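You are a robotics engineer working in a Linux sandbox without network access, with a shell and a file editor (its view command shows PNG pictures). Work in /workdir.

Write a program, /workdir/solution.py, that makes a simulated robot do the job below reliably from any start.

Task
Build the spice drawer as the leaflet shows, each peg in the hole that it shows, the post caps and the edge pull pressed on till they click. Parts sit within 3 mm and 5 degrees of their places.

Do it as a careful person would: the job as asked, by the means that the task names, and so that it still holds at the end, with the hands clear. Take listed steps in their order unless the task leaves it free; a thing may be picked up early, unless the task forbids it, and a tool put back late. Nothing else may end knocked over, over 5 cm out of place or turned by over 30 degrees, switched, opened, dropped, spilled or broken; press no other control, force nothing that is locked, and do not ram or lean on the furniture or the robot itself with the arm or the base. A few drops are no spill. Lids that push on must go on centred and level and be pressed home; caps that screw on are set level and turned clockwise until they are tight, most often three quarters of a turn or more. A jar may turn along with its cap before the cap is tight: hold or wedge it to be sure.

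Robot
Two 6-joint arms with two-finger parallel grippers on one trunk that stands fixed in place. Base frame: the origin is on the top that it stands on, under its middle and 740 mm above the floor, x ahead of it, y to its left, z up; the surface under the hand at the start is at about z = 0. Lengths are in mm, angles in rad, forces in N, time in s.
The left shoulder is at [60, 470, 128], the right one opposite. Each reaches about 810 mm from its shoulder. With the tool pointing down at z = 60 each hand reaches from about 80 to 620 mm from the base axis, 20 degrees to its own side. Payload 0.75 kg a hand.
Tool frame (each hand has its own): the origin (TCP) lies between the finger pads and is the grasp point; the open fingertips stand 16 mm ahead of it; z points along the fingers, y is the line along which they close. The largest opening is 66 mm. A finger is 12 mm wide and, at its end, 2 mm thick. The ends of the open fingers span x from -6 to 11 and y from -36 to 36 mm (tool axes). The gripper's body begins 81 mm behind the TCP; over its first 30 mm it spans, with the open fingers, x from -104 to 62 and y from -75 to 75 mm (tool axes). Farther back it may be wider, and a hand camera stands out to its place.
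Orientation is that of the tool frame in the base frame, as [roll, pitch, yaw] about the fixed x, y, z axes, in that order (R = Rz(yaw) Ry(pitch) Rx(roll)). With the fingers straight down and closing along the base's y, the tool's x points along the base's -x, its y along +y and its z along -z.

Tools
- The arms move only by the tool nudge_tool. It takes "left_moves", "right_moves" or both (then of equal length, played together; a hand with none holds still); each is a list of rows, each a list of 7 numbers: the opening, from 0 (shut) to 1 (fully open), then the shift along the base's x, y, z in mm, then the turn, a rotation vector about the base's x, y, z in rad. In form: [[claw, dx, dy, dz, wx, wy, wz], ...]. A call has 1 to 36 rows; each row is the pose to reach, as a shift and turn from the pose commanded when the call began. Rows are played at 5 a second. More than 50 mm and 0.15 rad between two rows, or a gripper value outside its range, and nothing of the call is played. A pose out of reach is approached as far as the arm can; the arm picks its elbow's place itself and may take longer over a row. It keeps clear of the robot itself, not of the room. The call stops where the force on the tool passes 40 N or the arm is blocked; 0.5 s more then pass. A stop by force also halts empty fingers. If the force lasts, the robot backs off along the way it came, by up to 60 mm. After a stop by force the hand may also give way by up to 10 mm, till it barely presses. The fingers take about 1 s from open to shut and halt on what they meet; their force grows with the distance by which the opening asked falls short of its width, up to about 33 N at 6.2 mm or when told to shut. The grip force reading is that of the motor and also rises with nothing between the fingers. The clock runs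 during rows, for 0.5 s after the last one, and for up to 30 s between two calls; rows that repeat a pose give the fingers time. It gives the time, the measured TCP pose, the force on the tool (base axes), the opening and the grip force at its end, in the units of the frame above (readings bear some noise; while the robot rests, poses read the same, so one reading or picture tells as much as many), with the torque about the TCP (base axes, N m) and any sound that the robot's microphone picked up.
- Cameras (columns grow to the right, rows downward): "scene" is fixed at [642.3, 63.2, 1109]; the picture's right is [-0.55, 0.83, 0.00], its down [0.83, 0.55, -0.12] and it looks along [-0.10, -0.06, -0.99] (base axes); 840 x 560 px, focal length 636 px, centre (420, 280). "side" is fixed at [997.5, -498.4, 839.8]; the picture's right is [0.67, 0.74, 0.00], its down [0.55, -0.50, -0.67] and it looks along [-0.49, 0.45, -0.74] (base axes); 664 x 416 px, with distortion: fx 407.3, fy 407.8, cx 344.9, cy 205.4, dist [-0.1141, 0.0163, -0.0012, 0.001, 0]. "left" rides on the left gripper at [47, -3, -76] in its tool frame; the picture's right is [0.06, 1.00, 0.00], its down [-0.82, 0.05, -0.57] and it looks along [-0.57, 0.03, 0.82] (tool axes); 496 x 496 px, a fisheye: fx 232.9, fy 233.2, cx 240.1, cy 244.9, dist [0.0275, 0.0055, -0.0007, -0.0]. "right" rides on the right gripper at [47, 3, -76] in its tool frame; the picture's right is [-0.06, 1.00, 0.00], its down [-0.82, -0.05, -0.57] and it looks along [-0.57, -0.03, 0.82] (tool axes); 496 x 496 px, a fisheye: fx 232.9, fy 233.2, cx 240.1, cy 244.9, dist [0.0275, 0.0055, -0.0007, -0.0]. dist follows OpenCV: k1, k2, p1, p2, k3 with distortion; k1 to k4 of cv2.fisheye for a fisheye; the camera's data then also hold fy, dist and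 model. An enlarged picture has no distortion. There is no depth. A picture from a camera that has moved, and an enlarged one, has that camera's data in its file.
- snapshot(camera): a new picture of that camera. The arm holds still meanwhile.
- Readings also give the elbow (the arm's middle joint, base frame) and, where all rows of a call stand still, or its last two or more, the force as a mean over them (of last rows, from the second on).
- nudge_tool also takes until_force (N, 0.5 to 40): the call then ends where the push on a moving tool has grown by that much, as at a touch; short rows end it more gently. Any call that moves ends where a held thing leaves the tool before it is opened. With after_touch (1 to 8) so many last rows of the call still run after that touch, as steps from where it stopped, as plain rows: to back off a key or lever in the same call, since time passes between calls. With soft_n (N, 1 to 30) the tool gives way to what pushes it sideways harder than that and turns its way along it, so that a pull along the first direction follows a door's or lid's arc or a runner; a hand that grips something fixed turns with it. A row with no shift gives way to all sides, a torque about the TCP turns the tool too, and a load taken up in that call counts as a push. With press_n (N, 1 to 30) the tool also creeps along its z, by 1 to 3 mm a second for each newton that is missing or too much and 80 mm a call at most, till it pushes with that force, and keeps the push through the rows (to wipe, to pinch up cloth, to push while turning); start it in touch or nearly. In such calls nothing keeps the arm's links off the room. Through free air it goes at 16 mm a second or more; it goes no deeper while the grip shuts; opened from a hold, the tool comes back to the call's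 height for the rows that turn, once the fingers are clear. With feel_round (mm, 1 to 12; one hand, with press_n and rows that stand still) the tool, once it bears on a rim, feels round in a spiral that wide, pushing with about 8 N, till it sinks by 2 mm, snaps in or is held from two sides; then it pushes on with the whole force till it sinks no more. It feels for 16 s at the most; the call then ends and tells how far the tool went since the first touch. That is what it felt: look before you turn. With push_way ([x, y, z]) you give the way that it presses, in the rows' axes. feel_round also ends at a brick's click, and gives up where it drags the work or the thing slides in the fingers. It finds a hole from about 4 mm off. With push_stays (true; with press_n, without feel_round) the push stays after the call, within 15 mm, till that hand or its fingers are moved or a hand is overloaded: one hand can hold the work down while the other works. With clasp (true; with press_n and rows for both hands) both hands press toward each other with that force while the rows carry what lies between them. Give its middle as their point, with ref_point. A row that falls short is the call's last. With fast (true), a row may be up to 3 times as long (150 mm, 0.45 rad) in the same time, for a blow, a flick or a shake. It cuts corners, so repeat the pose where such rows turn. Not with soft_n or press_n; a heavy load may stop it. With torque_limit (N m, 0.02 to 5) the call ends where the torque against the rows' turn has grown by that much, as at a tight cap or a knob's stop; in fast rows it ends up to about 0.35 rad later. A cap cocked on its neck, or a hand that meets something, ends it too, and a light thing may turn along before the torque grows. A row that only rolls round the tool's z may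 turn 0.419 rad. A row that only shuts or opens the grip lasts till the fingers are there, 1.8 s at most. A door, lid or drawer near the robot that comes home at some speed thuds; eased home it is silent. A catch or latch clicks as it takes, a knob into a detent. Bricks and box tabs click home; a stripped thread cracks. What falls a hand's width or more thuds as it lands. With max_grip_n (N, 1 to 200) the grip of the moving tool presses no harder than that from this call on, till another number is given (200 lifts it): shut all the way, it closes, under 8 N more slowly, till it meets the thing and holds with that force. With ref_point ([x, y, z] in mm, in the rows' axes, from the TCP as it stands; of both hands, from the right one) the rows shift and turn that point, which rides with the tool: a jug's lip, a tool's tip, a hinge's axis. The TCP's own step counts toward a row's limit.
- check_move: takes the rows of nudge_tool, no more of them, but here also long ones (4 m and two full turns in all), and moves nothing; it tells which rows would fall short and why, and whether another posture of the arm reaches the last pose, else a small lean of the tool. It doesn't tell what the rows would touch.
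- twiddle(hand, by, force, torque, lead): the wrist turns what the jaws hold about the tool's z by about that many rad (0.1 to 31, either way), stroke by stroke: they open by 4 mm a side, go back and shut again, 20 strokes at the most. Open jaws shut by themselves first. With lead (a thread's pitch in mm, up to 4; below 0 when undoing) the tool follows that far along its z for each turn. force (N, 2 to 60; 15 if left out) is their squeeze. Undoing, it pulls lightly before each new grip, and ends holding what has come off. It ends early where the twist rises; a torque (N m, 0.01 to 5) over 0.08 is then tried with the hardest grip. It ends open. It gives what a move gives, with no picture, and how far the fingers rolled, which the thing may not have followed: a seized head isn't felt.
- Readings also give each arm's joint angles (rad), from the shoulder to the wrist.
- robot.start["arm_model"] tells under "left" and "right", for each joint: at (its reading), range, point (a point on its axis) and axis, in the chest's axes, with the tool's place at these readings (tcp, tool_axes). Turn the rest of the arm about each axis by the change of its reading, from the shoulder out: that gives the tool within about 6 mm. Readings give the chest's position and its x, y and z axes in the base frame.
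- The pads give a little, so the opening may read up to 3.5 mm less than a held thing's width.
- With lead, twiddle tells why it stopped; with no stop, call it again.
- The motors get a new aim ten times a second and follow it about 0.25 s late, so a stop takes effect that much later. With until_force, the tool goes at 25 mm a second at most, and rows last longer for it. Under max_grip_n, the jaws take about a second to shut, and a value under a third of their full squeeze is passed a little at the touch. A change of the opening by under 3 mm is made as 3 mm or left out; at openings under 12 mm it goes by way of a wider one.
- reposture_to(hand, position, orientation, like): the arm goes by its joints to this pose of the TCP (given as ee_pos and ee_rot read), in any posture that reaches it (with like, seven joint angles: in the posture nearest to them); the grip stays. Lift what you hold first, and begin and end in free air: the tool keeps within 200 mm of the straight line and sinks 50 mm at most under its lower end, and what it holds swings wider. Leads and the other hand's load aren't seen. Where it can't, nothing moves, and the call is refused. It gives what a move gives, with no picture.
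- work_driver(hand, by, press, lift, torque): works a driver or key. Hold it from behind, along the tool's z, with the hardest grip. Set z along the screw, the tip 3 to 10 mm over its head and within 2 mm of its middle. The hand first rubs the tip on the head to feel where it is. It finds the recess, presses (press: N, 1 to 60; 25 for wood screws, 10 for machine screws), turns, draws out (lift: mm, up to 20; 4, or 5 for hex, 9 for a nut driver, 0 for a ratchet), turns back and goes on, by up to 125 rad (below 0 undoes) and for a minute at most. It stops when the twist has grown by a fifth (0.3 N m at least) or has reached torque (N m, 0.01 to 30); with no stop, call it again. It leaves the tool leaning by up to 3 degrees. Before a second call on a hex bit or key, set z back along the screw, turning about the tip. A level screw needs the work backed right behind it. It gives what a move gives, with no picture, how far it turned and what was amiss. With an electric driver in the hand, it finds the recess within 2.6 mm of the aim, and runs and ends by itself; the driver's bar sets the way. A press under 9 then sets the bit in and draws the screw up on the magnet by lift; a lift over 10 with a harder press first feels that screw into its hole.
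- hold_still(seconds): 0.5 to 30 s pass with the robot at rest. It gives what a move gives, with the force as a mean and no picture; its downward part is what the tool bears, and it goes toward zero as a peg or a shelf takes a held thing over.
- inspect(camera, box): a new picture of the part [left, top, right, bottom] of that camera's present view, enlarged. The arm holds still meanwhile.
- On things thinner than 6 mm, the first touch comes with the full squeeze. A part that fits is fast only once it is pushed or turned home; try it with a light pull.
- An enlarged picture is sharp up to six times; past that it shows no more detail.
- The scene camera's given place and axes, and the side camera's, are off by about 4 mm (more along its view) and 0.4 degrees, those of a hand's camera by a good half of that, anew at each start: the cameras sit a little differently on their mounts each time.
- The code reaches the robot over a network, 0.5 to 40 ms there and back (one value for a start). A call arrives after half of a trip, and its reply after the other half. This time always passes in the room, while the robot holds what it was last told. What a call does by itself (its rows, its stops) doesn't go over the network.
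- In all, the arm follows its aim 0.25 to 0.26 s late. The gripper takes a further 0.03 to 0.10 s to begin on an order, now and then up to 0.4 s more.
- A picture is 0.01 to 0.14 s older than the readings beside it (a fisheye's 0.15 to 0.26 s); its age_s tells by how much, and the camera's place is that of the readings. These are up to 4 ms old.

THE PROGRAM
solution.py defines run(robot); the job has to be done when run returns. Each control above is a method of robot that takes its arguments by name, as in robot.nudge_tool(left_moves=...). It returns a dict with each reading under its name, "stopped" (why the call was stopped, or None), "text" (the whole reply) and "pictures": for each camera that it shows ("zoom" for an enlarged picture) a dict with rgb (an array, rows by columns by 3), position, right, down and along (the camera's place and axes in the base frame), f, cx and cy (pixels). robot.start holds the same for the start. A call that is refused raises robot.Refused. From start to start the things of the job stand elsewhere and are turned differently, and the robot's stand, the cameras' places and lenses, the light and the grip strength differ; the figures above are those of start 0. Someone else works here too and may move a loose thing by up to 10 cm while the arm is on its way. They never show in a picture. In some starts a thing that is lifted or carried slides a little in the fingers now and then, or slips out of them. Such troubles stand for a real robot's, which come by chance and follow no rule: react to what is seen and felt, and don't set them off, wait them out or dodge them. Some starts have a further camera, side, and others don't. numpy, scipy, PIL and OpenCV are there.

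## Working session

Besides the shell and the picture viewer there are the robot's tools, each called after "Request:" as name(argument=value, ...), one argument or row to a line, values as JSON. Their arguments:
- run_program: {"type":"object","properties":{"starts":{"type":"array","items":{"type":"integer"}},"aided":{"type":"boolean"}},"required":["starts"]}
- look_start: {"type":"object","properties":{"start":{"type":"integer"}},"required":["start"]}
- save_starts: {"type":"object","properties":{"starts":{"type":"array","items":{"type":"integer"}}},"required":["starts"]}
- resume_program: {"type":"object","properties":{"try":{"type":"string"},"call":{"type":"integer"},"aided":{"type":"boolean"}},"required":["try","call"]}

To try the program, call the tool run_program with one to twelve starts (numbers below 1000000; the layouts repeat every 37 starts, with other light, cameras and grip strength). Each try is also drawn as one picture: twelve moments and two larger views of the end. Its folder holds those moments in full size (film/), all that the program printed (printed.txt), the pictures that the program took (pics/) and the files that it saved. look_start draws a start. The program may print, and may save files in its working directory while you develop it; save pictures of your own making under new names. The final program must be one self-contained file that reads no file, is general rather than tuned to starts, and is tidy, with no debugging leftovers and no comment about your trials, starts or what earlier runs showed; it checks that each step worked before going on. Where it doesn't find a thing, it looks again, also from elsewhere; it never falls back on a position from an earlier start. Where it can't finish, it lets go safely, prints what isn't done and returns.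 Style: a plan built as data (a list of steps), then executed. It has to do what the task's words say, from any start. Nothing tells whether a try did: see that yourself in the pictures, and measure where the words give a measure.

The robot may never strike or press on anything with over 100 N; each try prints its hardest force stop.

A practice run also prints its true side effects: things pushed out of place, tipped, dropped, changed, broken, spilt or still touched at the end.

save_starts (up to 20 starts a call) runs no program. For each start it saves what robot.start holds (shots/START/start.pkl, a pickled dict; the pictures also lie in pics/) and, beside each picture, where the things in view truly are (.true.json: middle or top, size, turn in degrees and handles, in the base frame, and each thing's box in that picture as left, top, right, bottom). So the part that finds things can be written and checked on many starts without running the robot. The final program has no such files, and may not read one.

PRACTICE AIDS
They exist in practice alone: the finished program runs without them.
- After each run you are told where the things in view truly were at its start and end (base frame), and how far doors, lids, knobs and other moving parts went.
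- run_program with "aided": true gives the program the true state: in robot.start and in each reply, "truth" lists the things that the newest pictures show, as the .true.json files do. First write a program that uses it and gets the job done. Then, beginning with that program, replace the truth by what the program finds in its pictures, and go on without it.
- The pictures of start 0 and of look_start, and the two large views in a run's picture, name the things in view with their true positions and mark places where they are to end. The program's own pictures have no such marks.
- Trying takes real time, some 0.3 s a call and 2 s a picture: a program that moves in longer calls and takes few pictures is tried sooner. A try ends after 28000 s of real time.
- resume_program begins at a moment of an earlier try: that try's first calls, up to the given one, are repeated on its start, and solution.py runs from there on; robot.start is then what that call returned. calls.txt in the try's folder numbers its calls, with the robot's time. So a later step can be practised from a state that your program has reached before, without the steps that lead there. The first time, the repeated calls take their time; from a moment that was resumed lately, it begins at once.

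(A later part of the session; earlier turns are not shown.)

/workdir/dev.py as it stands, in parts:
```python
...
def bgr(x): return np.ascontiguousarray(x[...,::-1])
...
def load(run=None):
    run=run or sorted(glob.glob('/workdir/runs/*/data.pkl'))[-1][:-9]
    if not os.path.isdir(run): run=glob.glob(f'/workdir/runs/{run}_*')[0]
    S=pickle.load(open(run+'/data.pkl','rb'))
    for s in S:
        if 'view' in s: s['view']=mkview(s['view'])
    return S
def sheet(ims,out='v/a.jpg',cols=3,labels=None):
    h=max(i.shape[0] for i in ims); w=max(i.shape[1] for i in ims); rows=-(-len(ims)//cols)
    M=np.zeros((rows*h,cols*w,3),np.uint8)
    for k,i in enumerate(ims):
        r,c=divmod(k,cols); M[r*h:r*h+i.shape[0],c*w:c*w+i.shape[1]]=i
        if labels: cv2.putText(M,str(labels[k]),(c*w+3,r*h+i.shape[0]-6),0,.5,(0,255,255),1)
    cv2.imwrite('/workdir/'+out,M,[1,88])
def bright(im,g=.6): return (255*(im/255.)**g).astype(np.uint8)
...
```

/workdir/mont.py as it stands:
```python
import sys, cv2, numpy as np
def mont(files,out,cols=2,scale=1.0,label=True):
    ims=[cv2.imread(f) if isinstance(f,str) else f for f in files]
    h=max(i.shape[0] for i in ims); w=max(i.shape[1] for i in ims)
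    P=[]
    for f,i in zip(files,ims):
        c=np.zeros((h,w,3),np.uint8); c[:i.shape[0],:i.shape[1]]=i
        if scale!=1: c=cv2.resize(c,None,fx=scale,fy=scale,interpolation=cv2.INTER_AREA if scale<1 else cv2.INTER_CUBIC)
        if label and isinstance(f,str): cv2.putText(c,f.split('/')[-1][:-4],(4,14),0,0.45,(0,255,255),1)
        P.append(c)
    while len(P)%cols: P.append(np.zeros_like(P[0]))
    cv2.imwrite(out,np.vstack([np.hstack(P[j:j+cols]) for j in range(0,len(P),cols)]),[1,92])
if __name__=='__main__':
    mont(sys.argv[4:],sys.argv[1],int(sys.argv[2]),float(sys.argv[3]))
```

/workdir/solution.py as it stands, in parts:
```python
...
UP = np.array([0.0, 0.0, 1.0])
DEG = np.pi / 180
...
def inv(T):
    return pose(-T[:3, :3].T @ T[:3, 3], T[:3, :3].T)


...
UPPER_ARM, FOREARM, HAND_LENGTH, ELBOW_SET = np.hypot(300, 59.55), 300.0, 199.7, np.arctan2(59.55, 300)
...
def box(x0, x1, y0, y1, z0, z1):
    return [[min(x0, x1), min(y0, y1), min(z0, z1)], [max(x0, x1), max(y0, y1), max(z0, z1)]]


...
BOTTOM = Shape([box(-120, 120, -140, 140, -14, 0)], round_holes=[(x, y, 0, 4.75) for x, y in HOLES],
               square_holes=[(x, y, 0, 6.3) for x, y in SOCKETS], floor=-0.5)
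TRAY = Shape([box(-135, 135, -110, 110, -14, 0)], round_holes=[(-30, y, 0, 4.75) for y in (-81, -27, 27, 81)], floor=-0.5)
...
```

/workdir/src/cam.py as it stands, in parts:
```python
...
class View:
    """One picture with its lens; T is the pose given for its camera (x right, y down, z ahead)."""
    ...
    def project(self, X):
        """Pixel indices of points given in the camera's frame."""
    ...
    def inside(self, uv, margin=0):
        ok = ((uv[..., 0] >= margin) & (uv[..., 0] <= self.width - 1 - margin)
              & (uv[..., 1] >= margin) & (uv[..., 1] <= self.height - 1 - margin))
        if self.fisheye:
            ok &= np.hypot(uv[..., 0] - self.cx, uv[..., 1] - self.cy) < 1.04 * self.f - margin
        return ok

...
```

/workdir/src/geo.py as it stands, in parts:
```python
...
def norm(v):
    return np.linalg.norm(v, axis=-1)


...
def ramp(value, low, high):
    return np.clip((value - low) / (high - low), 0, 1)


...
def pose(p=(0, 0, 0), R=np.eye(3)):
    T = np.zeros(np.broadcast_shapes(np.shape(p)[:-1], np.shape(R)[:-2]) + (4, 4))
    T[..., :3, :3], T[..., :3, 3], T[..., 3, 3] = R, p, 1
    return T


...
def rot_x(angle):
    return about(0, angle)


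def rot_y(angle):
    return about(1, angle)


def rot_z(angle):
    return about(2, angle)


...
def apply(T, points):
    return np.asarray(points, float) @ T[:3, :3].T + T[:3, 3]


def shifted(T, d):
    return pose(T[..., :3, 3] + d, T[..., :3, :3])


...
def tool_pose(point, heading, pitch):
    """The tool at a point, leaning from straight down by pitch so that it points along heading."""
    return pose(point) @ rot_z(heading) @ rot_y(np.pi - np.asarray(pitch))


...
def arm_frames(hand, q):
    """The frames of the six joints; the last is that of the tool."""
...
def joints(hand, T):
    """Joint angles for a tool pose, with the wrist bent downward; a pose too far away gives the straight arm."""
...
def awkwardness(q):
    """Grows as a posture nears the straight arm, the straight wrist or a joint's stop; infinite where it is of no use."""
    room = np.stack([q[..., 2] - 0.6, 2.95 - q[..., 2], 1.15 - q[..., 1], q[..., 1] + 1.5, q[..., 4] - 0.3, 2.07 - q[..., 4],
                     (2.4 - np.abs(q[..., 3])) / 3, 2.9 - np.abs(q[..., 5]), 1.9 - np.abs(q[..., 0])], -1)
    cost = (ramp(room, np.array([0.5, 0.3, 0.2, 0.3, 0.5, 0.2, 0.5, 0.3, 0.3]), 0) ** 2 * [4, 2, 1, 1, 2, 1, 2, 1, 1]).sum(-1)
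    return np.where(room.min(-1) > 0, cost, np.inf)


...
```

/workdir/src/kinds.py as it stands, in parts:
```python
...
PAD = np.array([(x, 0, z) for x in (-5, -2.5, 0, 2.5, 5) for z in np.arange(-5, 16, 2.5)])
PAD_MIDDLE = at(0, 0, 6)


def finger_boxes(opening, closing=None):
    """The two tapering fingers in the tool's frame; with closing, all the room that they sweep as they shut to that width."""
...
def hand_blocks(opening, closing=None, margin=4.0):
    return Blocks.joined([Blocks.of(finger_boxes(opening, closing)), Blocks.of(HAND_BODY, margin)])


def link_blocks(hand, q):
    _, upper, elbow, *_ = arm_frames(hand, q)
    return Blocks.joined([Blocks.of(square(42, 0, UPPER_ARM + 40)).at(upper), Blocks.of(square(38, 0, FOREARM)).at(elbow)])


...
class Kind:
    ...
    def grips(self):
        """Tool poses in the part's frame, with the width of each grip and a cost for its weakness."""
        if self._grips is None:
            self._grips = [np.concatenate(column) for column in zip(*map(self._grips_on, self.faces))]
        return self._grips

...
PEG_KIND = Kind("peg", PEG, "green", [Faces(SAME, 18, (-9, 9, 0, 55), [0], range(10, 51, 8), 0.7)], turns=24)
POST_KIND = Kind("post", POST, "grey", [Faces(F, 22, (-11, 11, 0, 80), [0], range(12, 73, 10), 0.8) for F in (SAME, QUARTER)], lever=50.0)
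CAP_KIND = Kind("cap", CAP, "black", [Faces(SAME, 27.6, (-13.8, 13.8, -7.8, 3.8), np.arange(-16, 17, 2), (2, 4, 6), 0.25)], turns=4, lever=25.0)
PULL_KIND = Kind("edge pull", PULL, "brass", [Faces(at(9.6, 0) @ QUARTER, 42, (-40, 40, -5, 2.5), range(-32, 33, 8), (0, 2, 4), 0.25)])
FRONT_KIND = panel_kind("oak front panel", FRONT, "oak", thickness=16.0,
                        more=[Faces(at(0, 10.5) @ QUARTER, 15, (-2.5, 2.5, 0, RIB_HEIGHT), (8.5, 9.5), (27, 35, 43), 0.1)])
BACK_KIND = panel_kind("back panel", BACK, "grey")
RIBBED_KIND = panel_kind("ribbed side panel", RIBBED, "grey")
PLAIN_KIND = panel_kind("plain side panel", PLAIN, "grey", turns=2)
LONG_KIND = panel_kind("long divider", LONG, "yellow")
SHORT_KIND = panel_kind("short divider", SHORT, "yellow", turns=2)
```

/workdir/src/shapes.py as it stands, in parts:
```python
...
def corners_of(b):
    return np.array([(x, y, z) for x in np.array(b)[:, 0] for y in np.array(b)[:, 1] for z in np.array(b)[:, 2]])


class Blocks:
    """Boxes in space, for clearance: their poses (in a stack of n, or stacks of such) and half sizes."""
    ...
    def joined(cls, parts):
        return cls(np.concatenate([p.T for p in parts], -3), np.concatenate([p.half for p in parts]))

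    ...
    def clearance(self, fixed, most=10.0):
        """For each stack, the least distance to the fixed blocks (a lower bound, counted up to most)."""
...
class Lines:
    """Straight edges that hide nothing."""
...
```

View /workdir/v/a.jpg

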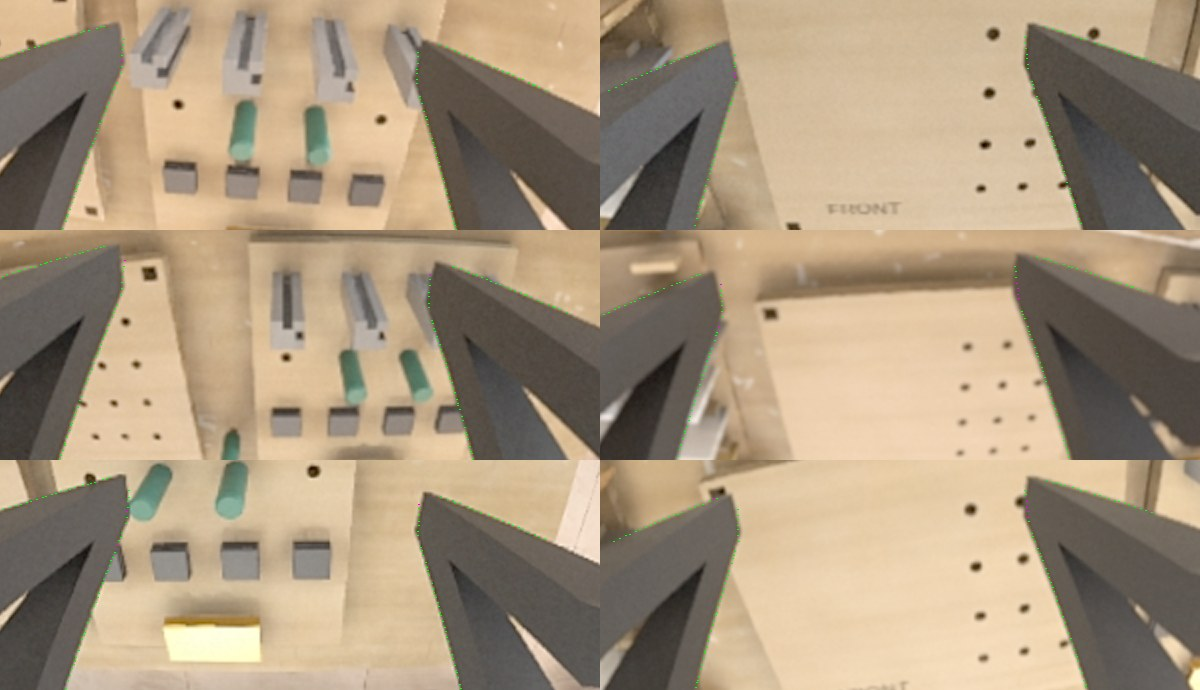

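```bash
cd /workdir && python3 - <<'E'
s=open('/workdir/src/kinds.py').read()
s=s.replace('''PAD_MIDDLE = at(0, 0, 6)
''','''PAD_MIDDLE = at(0, 0, 6)
OPEN_FINGERS = Lines([line for s in (-1, 1) for line in [((8, s * 36.6, 15), (14.7, s * 46.2, -14)), ((-4.4, s * 34.3, 14), (-11.8, s * 34.3, -30)),
                                                         ((-3, s * 34.1, 16), (5, s * 32.5, 16))]])
''')
open('/workdir/src/kinds.py','w').write(s)
E
cat > src/plan.py <<'E'


# ---------------------------------------------------------------- choosing grips and hand-overs

PICK_SPREAD, PASS_SPREAD, RELEASE_SPREAD, STAND_OFF, HAND_OVER_COST = 20.0, 20.0, 9.0, 45.0, 2.5
OTHER = {"left": "right", "right": "left"}


@dataclass
class Grips:
    """Grips of one hand on a part: tool poses in the part's frame, widths and costs."""
    hand: str
    G: np.ndarray
    width: np.ndarray
    cost: np.ndarray

    def __getitem__(self, some):
        return Grips(self.hand, self.G[some], self.width[some], self.cost[some])

    def sample(self, count):
        """The best few and an even spread of the others that can be used."""
        order = np.argsort(self.cost)[:np.isfinite(self.cost).sum()]
        return self[order[np.unique((np.linspace(0, 1, count) ** 1.5 * (len(order) - 1)).astype(int))] if len(order) else order]


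@dataclass
class Route:
    """The grips by which a part travels, and its poses where one hand passes it to the next."""
    cost: float
    grips: list
    meetings: list


def reach_cost(hand, tools, rise):
    """The worst awkwardness at a grip, backed off from it, and lifted with the part."""
    return np.max([awkwardness(joints(hand, T)) for T in (tools, tools @ at(0, 0, -STAND_OFF), shifted(tools, UP * rise))], 0)


def tightness(tools, widths, spread, obstacles):
    """A cost for how near the hand comes to the obstacles on its way to a grip; infinite if it touches."""
    room = np.full(len(tools), 8.0)
    for width, back in itertools.product(np.unique(widths), (0, 0.4, 1)):
        some = (widths == width) & (room > 1)
        if some.any():
            hand = hand_blocks(min(66, width + spread), width).at(tools[some] @ at(0, 0, -back * STAND_OFF))
            room[some] = np.minimum(room[some], hand.clearance(obstacles, 8.0))
    return np.where(room > 1, 1.5 * ramp(room, 8, 1) ** 2, np.inf)


def grips_at(hand, kind, T, rise, spread, obstacles):
    """What each grip on a part at T costs this hand: one row for each turn that leaves the part the same."""
    G, width, weakness = kind.grips
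    G = kind.turns[:, None] @ G
    tools, cost = T @ G, np.full(G.shape[:2], np.inf)
    some = tools[..., 2, 2] < 0.1
    cost[some] = reach_cost(hand, tools[some], rise)
    some = np.isfinite(cost)
    width = np.broadcast_to(width, cost.shape)
    cost[some] += tightness(tools[some], width[some], spread, obstacles)
    some = np.isfinite(cost)
    cost[some] += np.where(link_blocks(hand, joints(hand, tools[some])).clearance(obstacles) > 5, 0, np.inf)
    return Grips(hand, G, width, cost + weakness)


def meeting_tools(hand):
    """Poses over the middle of the table at which a hand can comfortably hold a part out."""
    grid = np.meshgrid((370, 430, 490), (-70, 0, 70), (200, 250), np.arange(-135, 16, 15) * DEG * SIDE[hand],
                       np.arange(0, 1.7, 0.2), np.arange(-150, 151, 30) * DEG)
    x, y, z, heading, pitch, roll = (a.ravel() for a in grid)
    tools = tool_pose(np.c_[x, y, z], heading, pitch) @ rot_z(roll)
    cost = reach_cost(hand, tools, 0) + (z - 200) / 500
    return tools[cost < 1.2], cost[cost < 1.2]


def fitting_pairs(givers, takers, count):
    """The cheapest pairs of grips with which two hands can hold a part at once, as (cost, giver, taker)."""
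    depths, radii = np.array([12, 2, -15, -45, -95, -150]), np.array([5, 7, 9, 14, 25, 35])
    spines = [g.G[:, None, :3, 3] + depths[:, None] * g.G[:, None, :3, 2] for g in (givers, takers)]
    cost = givers.cost[:, None] + takers.cost
    for i, j in itertools.product(range(len(depths)), repeat=2):
        cost[norm(spines[0][:, None, i] - spines[1][:, j]) < radii[i] + radii[j]] = np.inf
    order, pairs = np.argsort(cost, None)[:np.isfinite(cost).sum()], []
    hand = hand_blocks(givers.width.max() + PASS_SPREAD, min(givers.width.min(), takers.width.min()))
    for first in range(0, min(len(order), 30000), 1000):
        a, b = np.unravel_index(order[first:first + 1000], cost.shape)
        between = inv(givers.G[a]) @ takers.G[b]
        room = hand.at(between).clearance(hand)
        some = room > 2.5
        for T in (between @ at(0, 0, -30), at(0, 0, 30) @ between):
            room[some] = np.minimum(room[some], hand.at(T[some]).clearance(hand))
        pairs += [(cost[i, j] + ramp(r, 10, 2.5) ** 2, i, j) for i, j, r in zip(a, b, room) if r > 2.5]
        if len(pairs) > 5 * count:
            break
    return [(c, givers[i], takers[j]) for c, i, j in sorted(pairs)[:5 * count:5]]


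def hand_overs(kind, givers, takers, obstacles):
    """Routes from one of the givers' grips to one of the takers', cheapest first."""
    if not len(givers.G) or not len(takers.G):
        return []
    tools, ease = meeting_tools(givers.hand)
    routes = []
    for cost, giver, taker in fitting_pairs(givers, takers, 24):
        parts = tools @ inv(giver.G)
        total = ease + reach_cost(taker.hand, parts @ taker.G, 0)
        best = np.argsort(total)[:60:4]
        sides = [Blocks.joined([hand_blocks(g.width + PASS_SPREAD).at(parts[best] @ g.G @ at(0, 0, -back)) for back in (0, STAND_OFF)]
                               + [link_blocks(g.hand, joints(g.hand, parts[best] @ g.G))]) for g in (giver, taker)]
        room = Blocks.joined(sides + [kind.shape.blocks.at(parts[best])]).clearance(obstacles, 25.0)
        best = best[(room >= 25) & np.isfinite(total[best])]
        if len(best):
            routes.append(Route(cost + total[best[0]] + HAND_OVER_COST, [giver, taker], [parts[best[0]]]))
    return sorted(routes, key=lambda r: r.cost)


def best_route(kind, starts, ends, obstacles):
    """The cheapest way from a grip in starts to one in ends (for each hand, as grips_at gives them), or None."""
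    columns, routes, givers, takers = np.arange(len(kind.grips[0])), [], {}, {}
    for hand in SIDE:
        first = starts[hand][starts[hand].cost.argmin(0), columns]
        last = ends[hand].cost.min(0)
        i = (first.cost + last).argmin()
        routes.append(Route(first.cost[i] + last[i], [first[i]], []))
        givers[hand] = first.sample(220)
        plain = Grips(hand, kind.grips[0], kind.grips[1], last).sample(220)
        turns = kind.turns[::max(1, len(kind.turns) // 8)]
        takers[hand] = Grips(hand, (turns[:, None] @ plain.G).reshape(-1, 4, 4), np.tile(plain.width, len(turns)), np.tile(plain.cost, len(turns)))
    for hand in SIDE:
        least = givers[hand].cost.min(initial=np.inf) + takers[OTHER[hand]].cost.min(initial=np.inf) + HAND_OVER_COST
        if least < min(r.cost for r in routes):
            routes += hand_overs(kind, givers[hand], takers[OTHER[hand]], obstacles)[:1]
    for hand in SIDE:
        if np.isinf(min(r.cost for r in routes)):
            for second in hand_overs(kind, Grips(OTHER[hand], *kind.grips).sample(300), takers[hand], obstacles)[:12]:
                routes += [Route(first.cost + second.cost, first.grips + second.grips[1:], first.meetings + second.meetings)
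                           for first in hand_overs(kind, givers[hand], second.grips[0][None], obstacles)[:1]]
    route = min(routes, key=lambda r: r.cost)
    return route if np.isfinite(route.cost) else None
E
cat > /tmp/a.py <<'E'
from dev import *
import time
steps=[(PEG_KIND,at(x,y),20) for x,y in [(-66,64),(-22,30),(22,98),(66,30)]]
corners=[(-108,128,180),(-108,-128,-90),(108,128,90),(108,-128,0)]
steps+=[(POST_KIND,at(x,y,0,a),22) for x,y,a in corners]
steps+=[(RIBBED_KIND,at(0,-128),95),(PLAIN_KIND,at(0,128),95),(FRONT_KIND,at(108,0,0,90),95),(BACK_KIND,at(-108,0,0,-90),95),(LONG_KIND,at(-2.5,0,0,180),85),(SHORT_KIND,at(-35,-64,0,90),85),(SHORT_KIND,at(35,-64,0,90),85)]
steps+=[(CAP_KIND,at(x,y,80),20) for x,y,a in corners]+[(PULL_KIND,at(108,0,67.5),22)]
TR=at(510,275,19); RK=at(525,-335,9); B=at(489,-21,22,-1)
parts=[[PEG_KIND,T] for T in (at(304,250,12),at(619,429,12),TR@at(-30,-27),TR@at(-30,27))]+[[POST_KIND,TR@at(-100,y)] for y in TRAY_ROW]+[[CAP_KIND,TR@at(40,y,7.8)] for y in TRAY_ROW]+[[PULL_KIND,TR@at(103.5,0,12)]]
parts+=[[k,RK@at(x,y,0,a)] for k,x,y,a in [(FRONT_KIND,-150,0,90),(BACK_KIND,-100,0,-90),(RIBBED_KIND,-50,0,-90),(PLAIN_KIND,0,0,90),(LONG_KIND,50,0,90),(SHORT_KIND,100,-75,90),(SHORT_KIND,100,75,90)]]
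if len(sys.argv)>1: parts[13][1]=at(300,-400,8,30)@rot_x(np.pi/2)
fixed=[Blocks.of(box(-200,900,-900,900,-50,0)),TRAY.blocks.at(TR),RACK.blocks.at(RK),LEAFLET.blocks.at(at(310,0)@rot_y(-29.5*DEG),10)]
built=[]
def show(T): return 'h%.0f p%.2f r%.0f'%(np.arctan2(T[1,2],T[0,2])/DEG,np.arccos(-T[2,2]),0 if T[2,0]<0 else 180)
for n,(k,T,r) in enumerate(steps):
    if n==8: B=at(480,-21,22,-15)
    t=time.time()
    def obs(skip): return Blocks.joined(fixed+[BOTTOM.blocks.at(B)]+[a.shape.blocks.at(B@b) for a,b in built]+[p[0].shape.blocks.at(p[1]) for p in parts if p is not skip])
    ends={h:grips_at(h,k,B@T,r,RELEASE_SPREAD,obs(None)) for h in SIDE}
    opts=[(p,{h:grips_at(h,k,p[1],30,PICK_SPREAD,obs(p)) for h in SIDE}) for p in parts if p[0] is k]
    p,st=min(opts,key=lambda o:min(g.cost.min() for g in o[1].values())); t1=time.time()
    R=best_route(k,st,ends,obs(p)); parts=[q for q in parts if q is not p]; built.append((k,T))
    if R is None: print(k.name,'NONE',[g.cost.min() for g in st.values()],[g.cost.min() for g in ends.values()]); continue
    print(k.name,T[:2,3],'from',p[1][:2,3],'%.1f'%R.cost,[(g.hand[0],g.G[:3,3].round().tolist(),show(g.G),round(float(g.cost),1)) for g in R.grips],[m[:3,3].round() for m in R.meetings],'t %.1f %.1f'%(t1-t,time.time()-t1))
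E
./py /tmp/a.py; ./py /tmp/a.py 1 | grep oak
```

```text
peg [-66.  64.] from [304. 250.] 0.0 [('l', [0.0, 2.0, 32.0], 'h-105 p0.26 r180', 0.0)] [] t 1.8 0.0
peg [-22.  30.] from [619. 429.] 0.2 [('l', [-2.0, -2.0, 39.0], 'h45 p0.52 r180', 0.1)] [] t 1.3 0.0
peg [22. 98.] from [480. 248.] 0.0 [('l', [0.0, 2.0, 32.0], 'h-90 p0.39 r180', 0.0)] [] t 0.9 0.0
peg [66. 30.] from [480. 302.] 0.5 [('l', [2.0, 4.0, 30.0], 'h-120 p0.79 r180', 0.0)] [] t 0.5 0.0
post [-108.  128.] from [410. 194.] 0.0 [('l', [0.0, 0.0, 38.0], 'h-90 p0.00 r180', 0.0)] [] t 0.2 0.0
post [-108. -128.] from [410. 248.] 6.0 [('l', [-0.0, -1.0, 58.0], 'h90 p0.13 r0', 0.1), ('r', [-0.0, -5.0, 19.0], 'h90 p2.09 r180', 0.1), ('l', [-5.0, 0.0, 65.0], 'h0 p1.05 r0', 0.7)] [array([420., -51., 174.]), array([416., -83., 195.])] t 0.2 3.1
post [108. 128.] from [410. 302.] 1.3 [('l', [0.0, 4.0, 76.0], 'h-90 p0.79 r180', 0.6)] [] t 0.1 0.0
post [ 108. -128.] from [410. 356.] 3.3 [('l', [0.0, 5.0, 25.0], 'h-90 p1.05 r0', 0.1), ('r', [-0.0, -5.0, 66.0], 'h90 p0.92 r0', 0.7)] [array([430.,  -4., 175.])] t 0.1 0.3
ribbed side panel [   0. -128.] from [ 475. -335.] 0.1 [('r', [-2.0, 0.0, 56.0], 'h0 p0.39 r0', 0.1)] [] t 0.3 0.0
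plain side panel [  0. 128.] from [ 525. -335.] 2.8 [('r', [-29.0, 0.0, 54.0], 'h-0 p0.92 r0', 0.2), ('l', [15.0, 0.0, 55.0], 'h180 p0.52 r180', 0.1)] [array([430.,  22., 143.])] t 0.5 0.4
oak front panel [108.   0.] from [ 375. -335.] 2.1 [('r', [-52.0, 0.0, 65.0], 'h0 p0.79 r180', 0.9)] [] t 0.3 0.0
back panel [-108.    0.] from [ 425. -335.] 0.4 [('r', [26.0, 0.0, 56.0], 'h180 p0.39 r0', 0.2)] [] t 0.4 0.0
long divider NONE [np.float64(inf), np.float64(0.015347222222222224)] [np.float64(inf), np.float64(inf)]
short divider [-35. -64.] from [ 625. -410.] 2.4 [('r', [9.0, -0.0, 46.0], 'h-0 p0.52 r180', 2.3)] [] t 0.3 0.0
short divider [ 35. -64.] from [ 625. -260.] 1.9 [('r', [-4.0, 0.0, 51.0], 'h-0 p0.79 r180', 1.5)] [] t 0.2 0.0
cap [-108.  128.] from [550. 302.] 3.4 [('l', [0.0, 0.0, 12.0], 'h180 p0.00 r180', 1.5)] [] t 1.8 0.0
cap [-108. -128.] from [550. 356.] 4.3 [('l', [0.0, 7.0, 10.0], 'h-90 p0.92 r0', 2.3)] [] t 1.5 0.0
cap [108. 128.] from [550. 248.] 4.6 [('l', [0.0, 10.0, 10.0], 'h-90 p0.79 r0', 2.4)] [] t 0.6 0.0
cap [ 108. -128.] from [550. 194.] 7.7 [('l', [-14.0, 0.0, 12.0], 'h0 p0.26 r0', 2.4), ('r', [17.0, 0.0, 5.0], 'h180 p1.05 r180', 1.9)] [array([370., -17., 193.])] t 0.6 1.1
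edge pull [108.   0.] from [613.5 275. ] 8.0 [('l', [10.0, 13.0, 8.0], 'h-90 p0.92 r0', 2.0), ('r', [10.0, -36.0, 5.0], 'h90 p0.65 r180', 3.5)] [array([356.,  61., 194.])] t 0.1 0.3
oak front panel [108.   0.] from [ 300. -400.] 7.9 [('r', [0.0, 25.0, 43.0], 'h-90 p1.57 r180', 1.3), ('l', [-28.0, 0.0, 8.0], 'h0 p2.36 r0', 0.3), ('r', [-53.0, 0.0, 64.0], 'h0 p0.92 r180', 0.9)] [array([440.,  45., 218.]), array([372.,   7., 172.])] t 0.3 0.8
```

```bash
cd /workdir && cat > /tmp/b.py <<'E'
src=open('/tmp/a.py').read()
exec(src[:src.index('for n,(k,T,r)')])
B=at(480,-21,22,-15); built=[(k,T) for k,T,r in steps[:12]]
k,T,r=steps[12]
G,w,c=k.grips; tools=B@T@G
bl=Blocks.joined([BOTTOM.blocks.at(B)]+[a.shape.blocks.at(B@b) for a,b in built])
for drop in (0,10,20):
  tl=shifted(tools,UP*drop)
  for h in SIDE:
    rc=reach_cost(h,tl,r-drop); t1=tightness(tl,w,9,bl); t2=tightness(tl,w,9,fixed[3]); lk=link_blocks(h,joints(h,tl)).clearance(fixed[3],50)
    ok=np.isfinite(rc+t1); print(drop,h,np.isfinite(rc).sum(),np.isfinite(t1).sum(),ok.sum(),np.isfinite(rc+t1+t2).sum(),lk[ok].round()[:10],(rc+t1+t2+c).min())
    for i in np.argsort(rc+t1+c)[:3]: print('   ',G[i,:3,3],show(G[i]),rc[i],t1[i],t2[i],c[i],lk[i],joints(h,tl[i]))
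E
./py /tmp/b.py
```

```text
0 left 352 168 12 12 [1 1 1 0 1 1 2 2 1 2] 1.4697310293208317
    [63.   0.  52.2] h180 p0.52 r180 0.14680650160824446 0.13007730549036522 0.0 1.192847222222222 1 [-1.04  0.65  1.2   0.45  0.95  2.16]
    [62.3   0.   39.54] h180 p0.39 r180 0.9293482517776548 0.20325011180518648 0.0 1.0153472222222224 1 [-1.01  0.72  1.07  0.3   1.07  2.28]
    [63.   0.  46.2] h180 p0.52 r180 0.09672819524403821 1.0152601063103974 0.23733918032386908 1.0561805555555557 0 [-1.04  0.66  1.2   0.45  0.94  2.15]
0 right 239 168 2 2 [-25 -24] 5.108301372670541
    [63.   0.  52.2] h180 p0.52 r180 3.785376844957953 0.13007730549036522 0.0 1.192847222222222 -24 [ 1.08  0.82  0.9  -0.53  1.33 -1.69]
    [63.   0.  46.2] h180 p0.52 r180 3.313483855554676 1.0152601063103974 0.23733918032386908 1.0561805555555557 -25 [ 1.08  0.82  0.91 -0.53  1.32 -1.69]
    [87.65  0.    7.24] h180 p2.49 r0 inf inf inf 2.024236111111111 37 [ 1.17  1.77  0.28 -2.46  1.87  1.98]
10 left 356 298 32 27 [ 2  2  0  2  2  3  3  3  3 -1] 1.1529087507995939
    [63.   0.  46.2] h180 p0.52 r180 0.09672819524403821 0.0 0.0 1.0561805555555557 3 [-1.04  0.65  1.19  0.44  0.96  2.16]
    [63.65  0.   51.76] h180 p0.65 r180 0.0 0.0 inf 1.1612422839506171 0 [-1.08  0.6   1.3   0.63  0.86  2.  ]
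    [63.   0.  52.2] h180 p0.52 r180 0.14680650160824446 0.0 0.0 1.192847222222222 4 [-1.04  0.64  1.18  0.44  0.98  2.17]
10 right 243 298 12 7 [-24 -24 -24 -30 -25 -23 -23 -28 -28 -36] 3.8844858341128283
    [64.24  0.   51.24] h180 p0.79 r180 1.077804532856696 0.34730797245196904 inf 1.1484027777777777 -36 [ 1.16  0.8   1.01 -0.81  1.3  -1.51]
    [63.65  0.   51.76] h180 p0.65 r180 2.048059868389894 0.0 inf 1.1612422839506171 -28 [ 1.12  0.8   0.95 -0.67  1.32 -1.61]
    [63.65  0.   45.76] h180 p0.65 r180 1.7931658030262316 0.37798400410446964 inf 1.0561805555555557 -30 [ 1.12  0.8   0.96 -0.67  1.31 -1.6 ]
20 left 358 415 60 44 [  3   3   3   3   0   0 -10   2   2   4] 1.0686987191388535
    [63.65  0.   38.76] h180 p0.65 r180 0.0 0.008084415541413313 inf 1.0153472222222224 0 [-1.08  0.61  1.31  0.63  0.85  1.99]
    [63.65  0.   45.76] h180 p0.65 r180 0.0 0.0 inf 1.0561805555555557 1 [-1.08  0.6   1.3   0.62  0.86  2.01]
    [64.24  0.   45.24] h180 p0.79 r180 0.0032135445813517107 0.0 inf 1.0561805555555557 -8 [-1.11  0.58  1.4   0.85  0.78  1.79]
20 right 249 415 32 16 [-23 -23 -29 -29 -37 -25 -23 -23 -27 -27] 2.4282851901553006
    [64.76  0.   50.65] h180 p0.92 r180 0.5244973742083503 0.0 inf 1.1375385802469136 -43 [ 1.19  0.8   1.04 -0.95  1.32 -1.42]
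    [64.24  0.   45.24] h180 p0.79 r180 0.9325887884219353 0.0 inf 1.0561805555555557 -35 [ 1.16  0.8   1.   -0.81  1.31 -1.51]
    [64.24  0.   51.24] h180 p0.79 r180 1.077804532856696 0.0 inf 1.1484027777777777 -33 [ 1.16  0.79  0.99 -0.81  1.32 -1.53]
```

```bash
cd /workdir && cat > /tmp/b.py <<'E'
from dev import *
ims=[]
def lb(hand,q):
    _, upper, elbow, fore, wrist, tool = arm_frames(hand, q)
    U=upper@rot_y(-ELBOW_SET)
    return [(box(-20,20,-20,20,0,300),U),(box(-30,80,-50,50,270,330),U),(box(-22,22,-30,30,0,300),elbow)]+[(b,tool) for b in HAND_BODY]
n=0
for s in range(37):
    st=pickle.load(open(f'shots/{s}/start.pkl','rb'))
    if 'side' not in st['pictures']: continue
    for cam in ('side','scene'):
      v=View(st['pictures'][cam]); sc=3 if cam=='side' else 2
      im=cv2.resize(bright(bgr(v.rgb),.55),None,fx=sc,fy=sc,interpolation=cv2.INTER_CUBIC)
      for h in SIDE:
        T=pose(st[h+'_ee_pos'],Rotation.from_euler('xyz',st[h+'_ee_rot']).as_matrix()); q=joints(h,T)
        for b,F in lb(h,q):
            c=(v.project(apply(inv(v.T)@F,corners_of(b)))+.5)*sc
            for i in range(8):
                for m in (1,2,4):
                    if not i&m: cv2.line(im,tuple(c[i].astype(int)),tuple(c[i|m].astype(int)),(0,255,0),1)
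        if h=='right' or cam=='scene':
          c=((v.project(apply(inv(v.T),arm_frames(h,q)[2][:3,3]*.5+arm_frames(h,q)[3][:3,3]*.5))+.5)*sc).astype(int)
          if v.inside(c/sc,60) and (cam=='side' or n%3==2): ims.append(im[max(0,c[1]-250):c[1]+300,max(0,c[0]-320):c[0]+320]); n+=1
    if n>=6: break
sheet(ims[:6],cols=3)
E
./py /tmp/b.py
```

```text
(no output)
```

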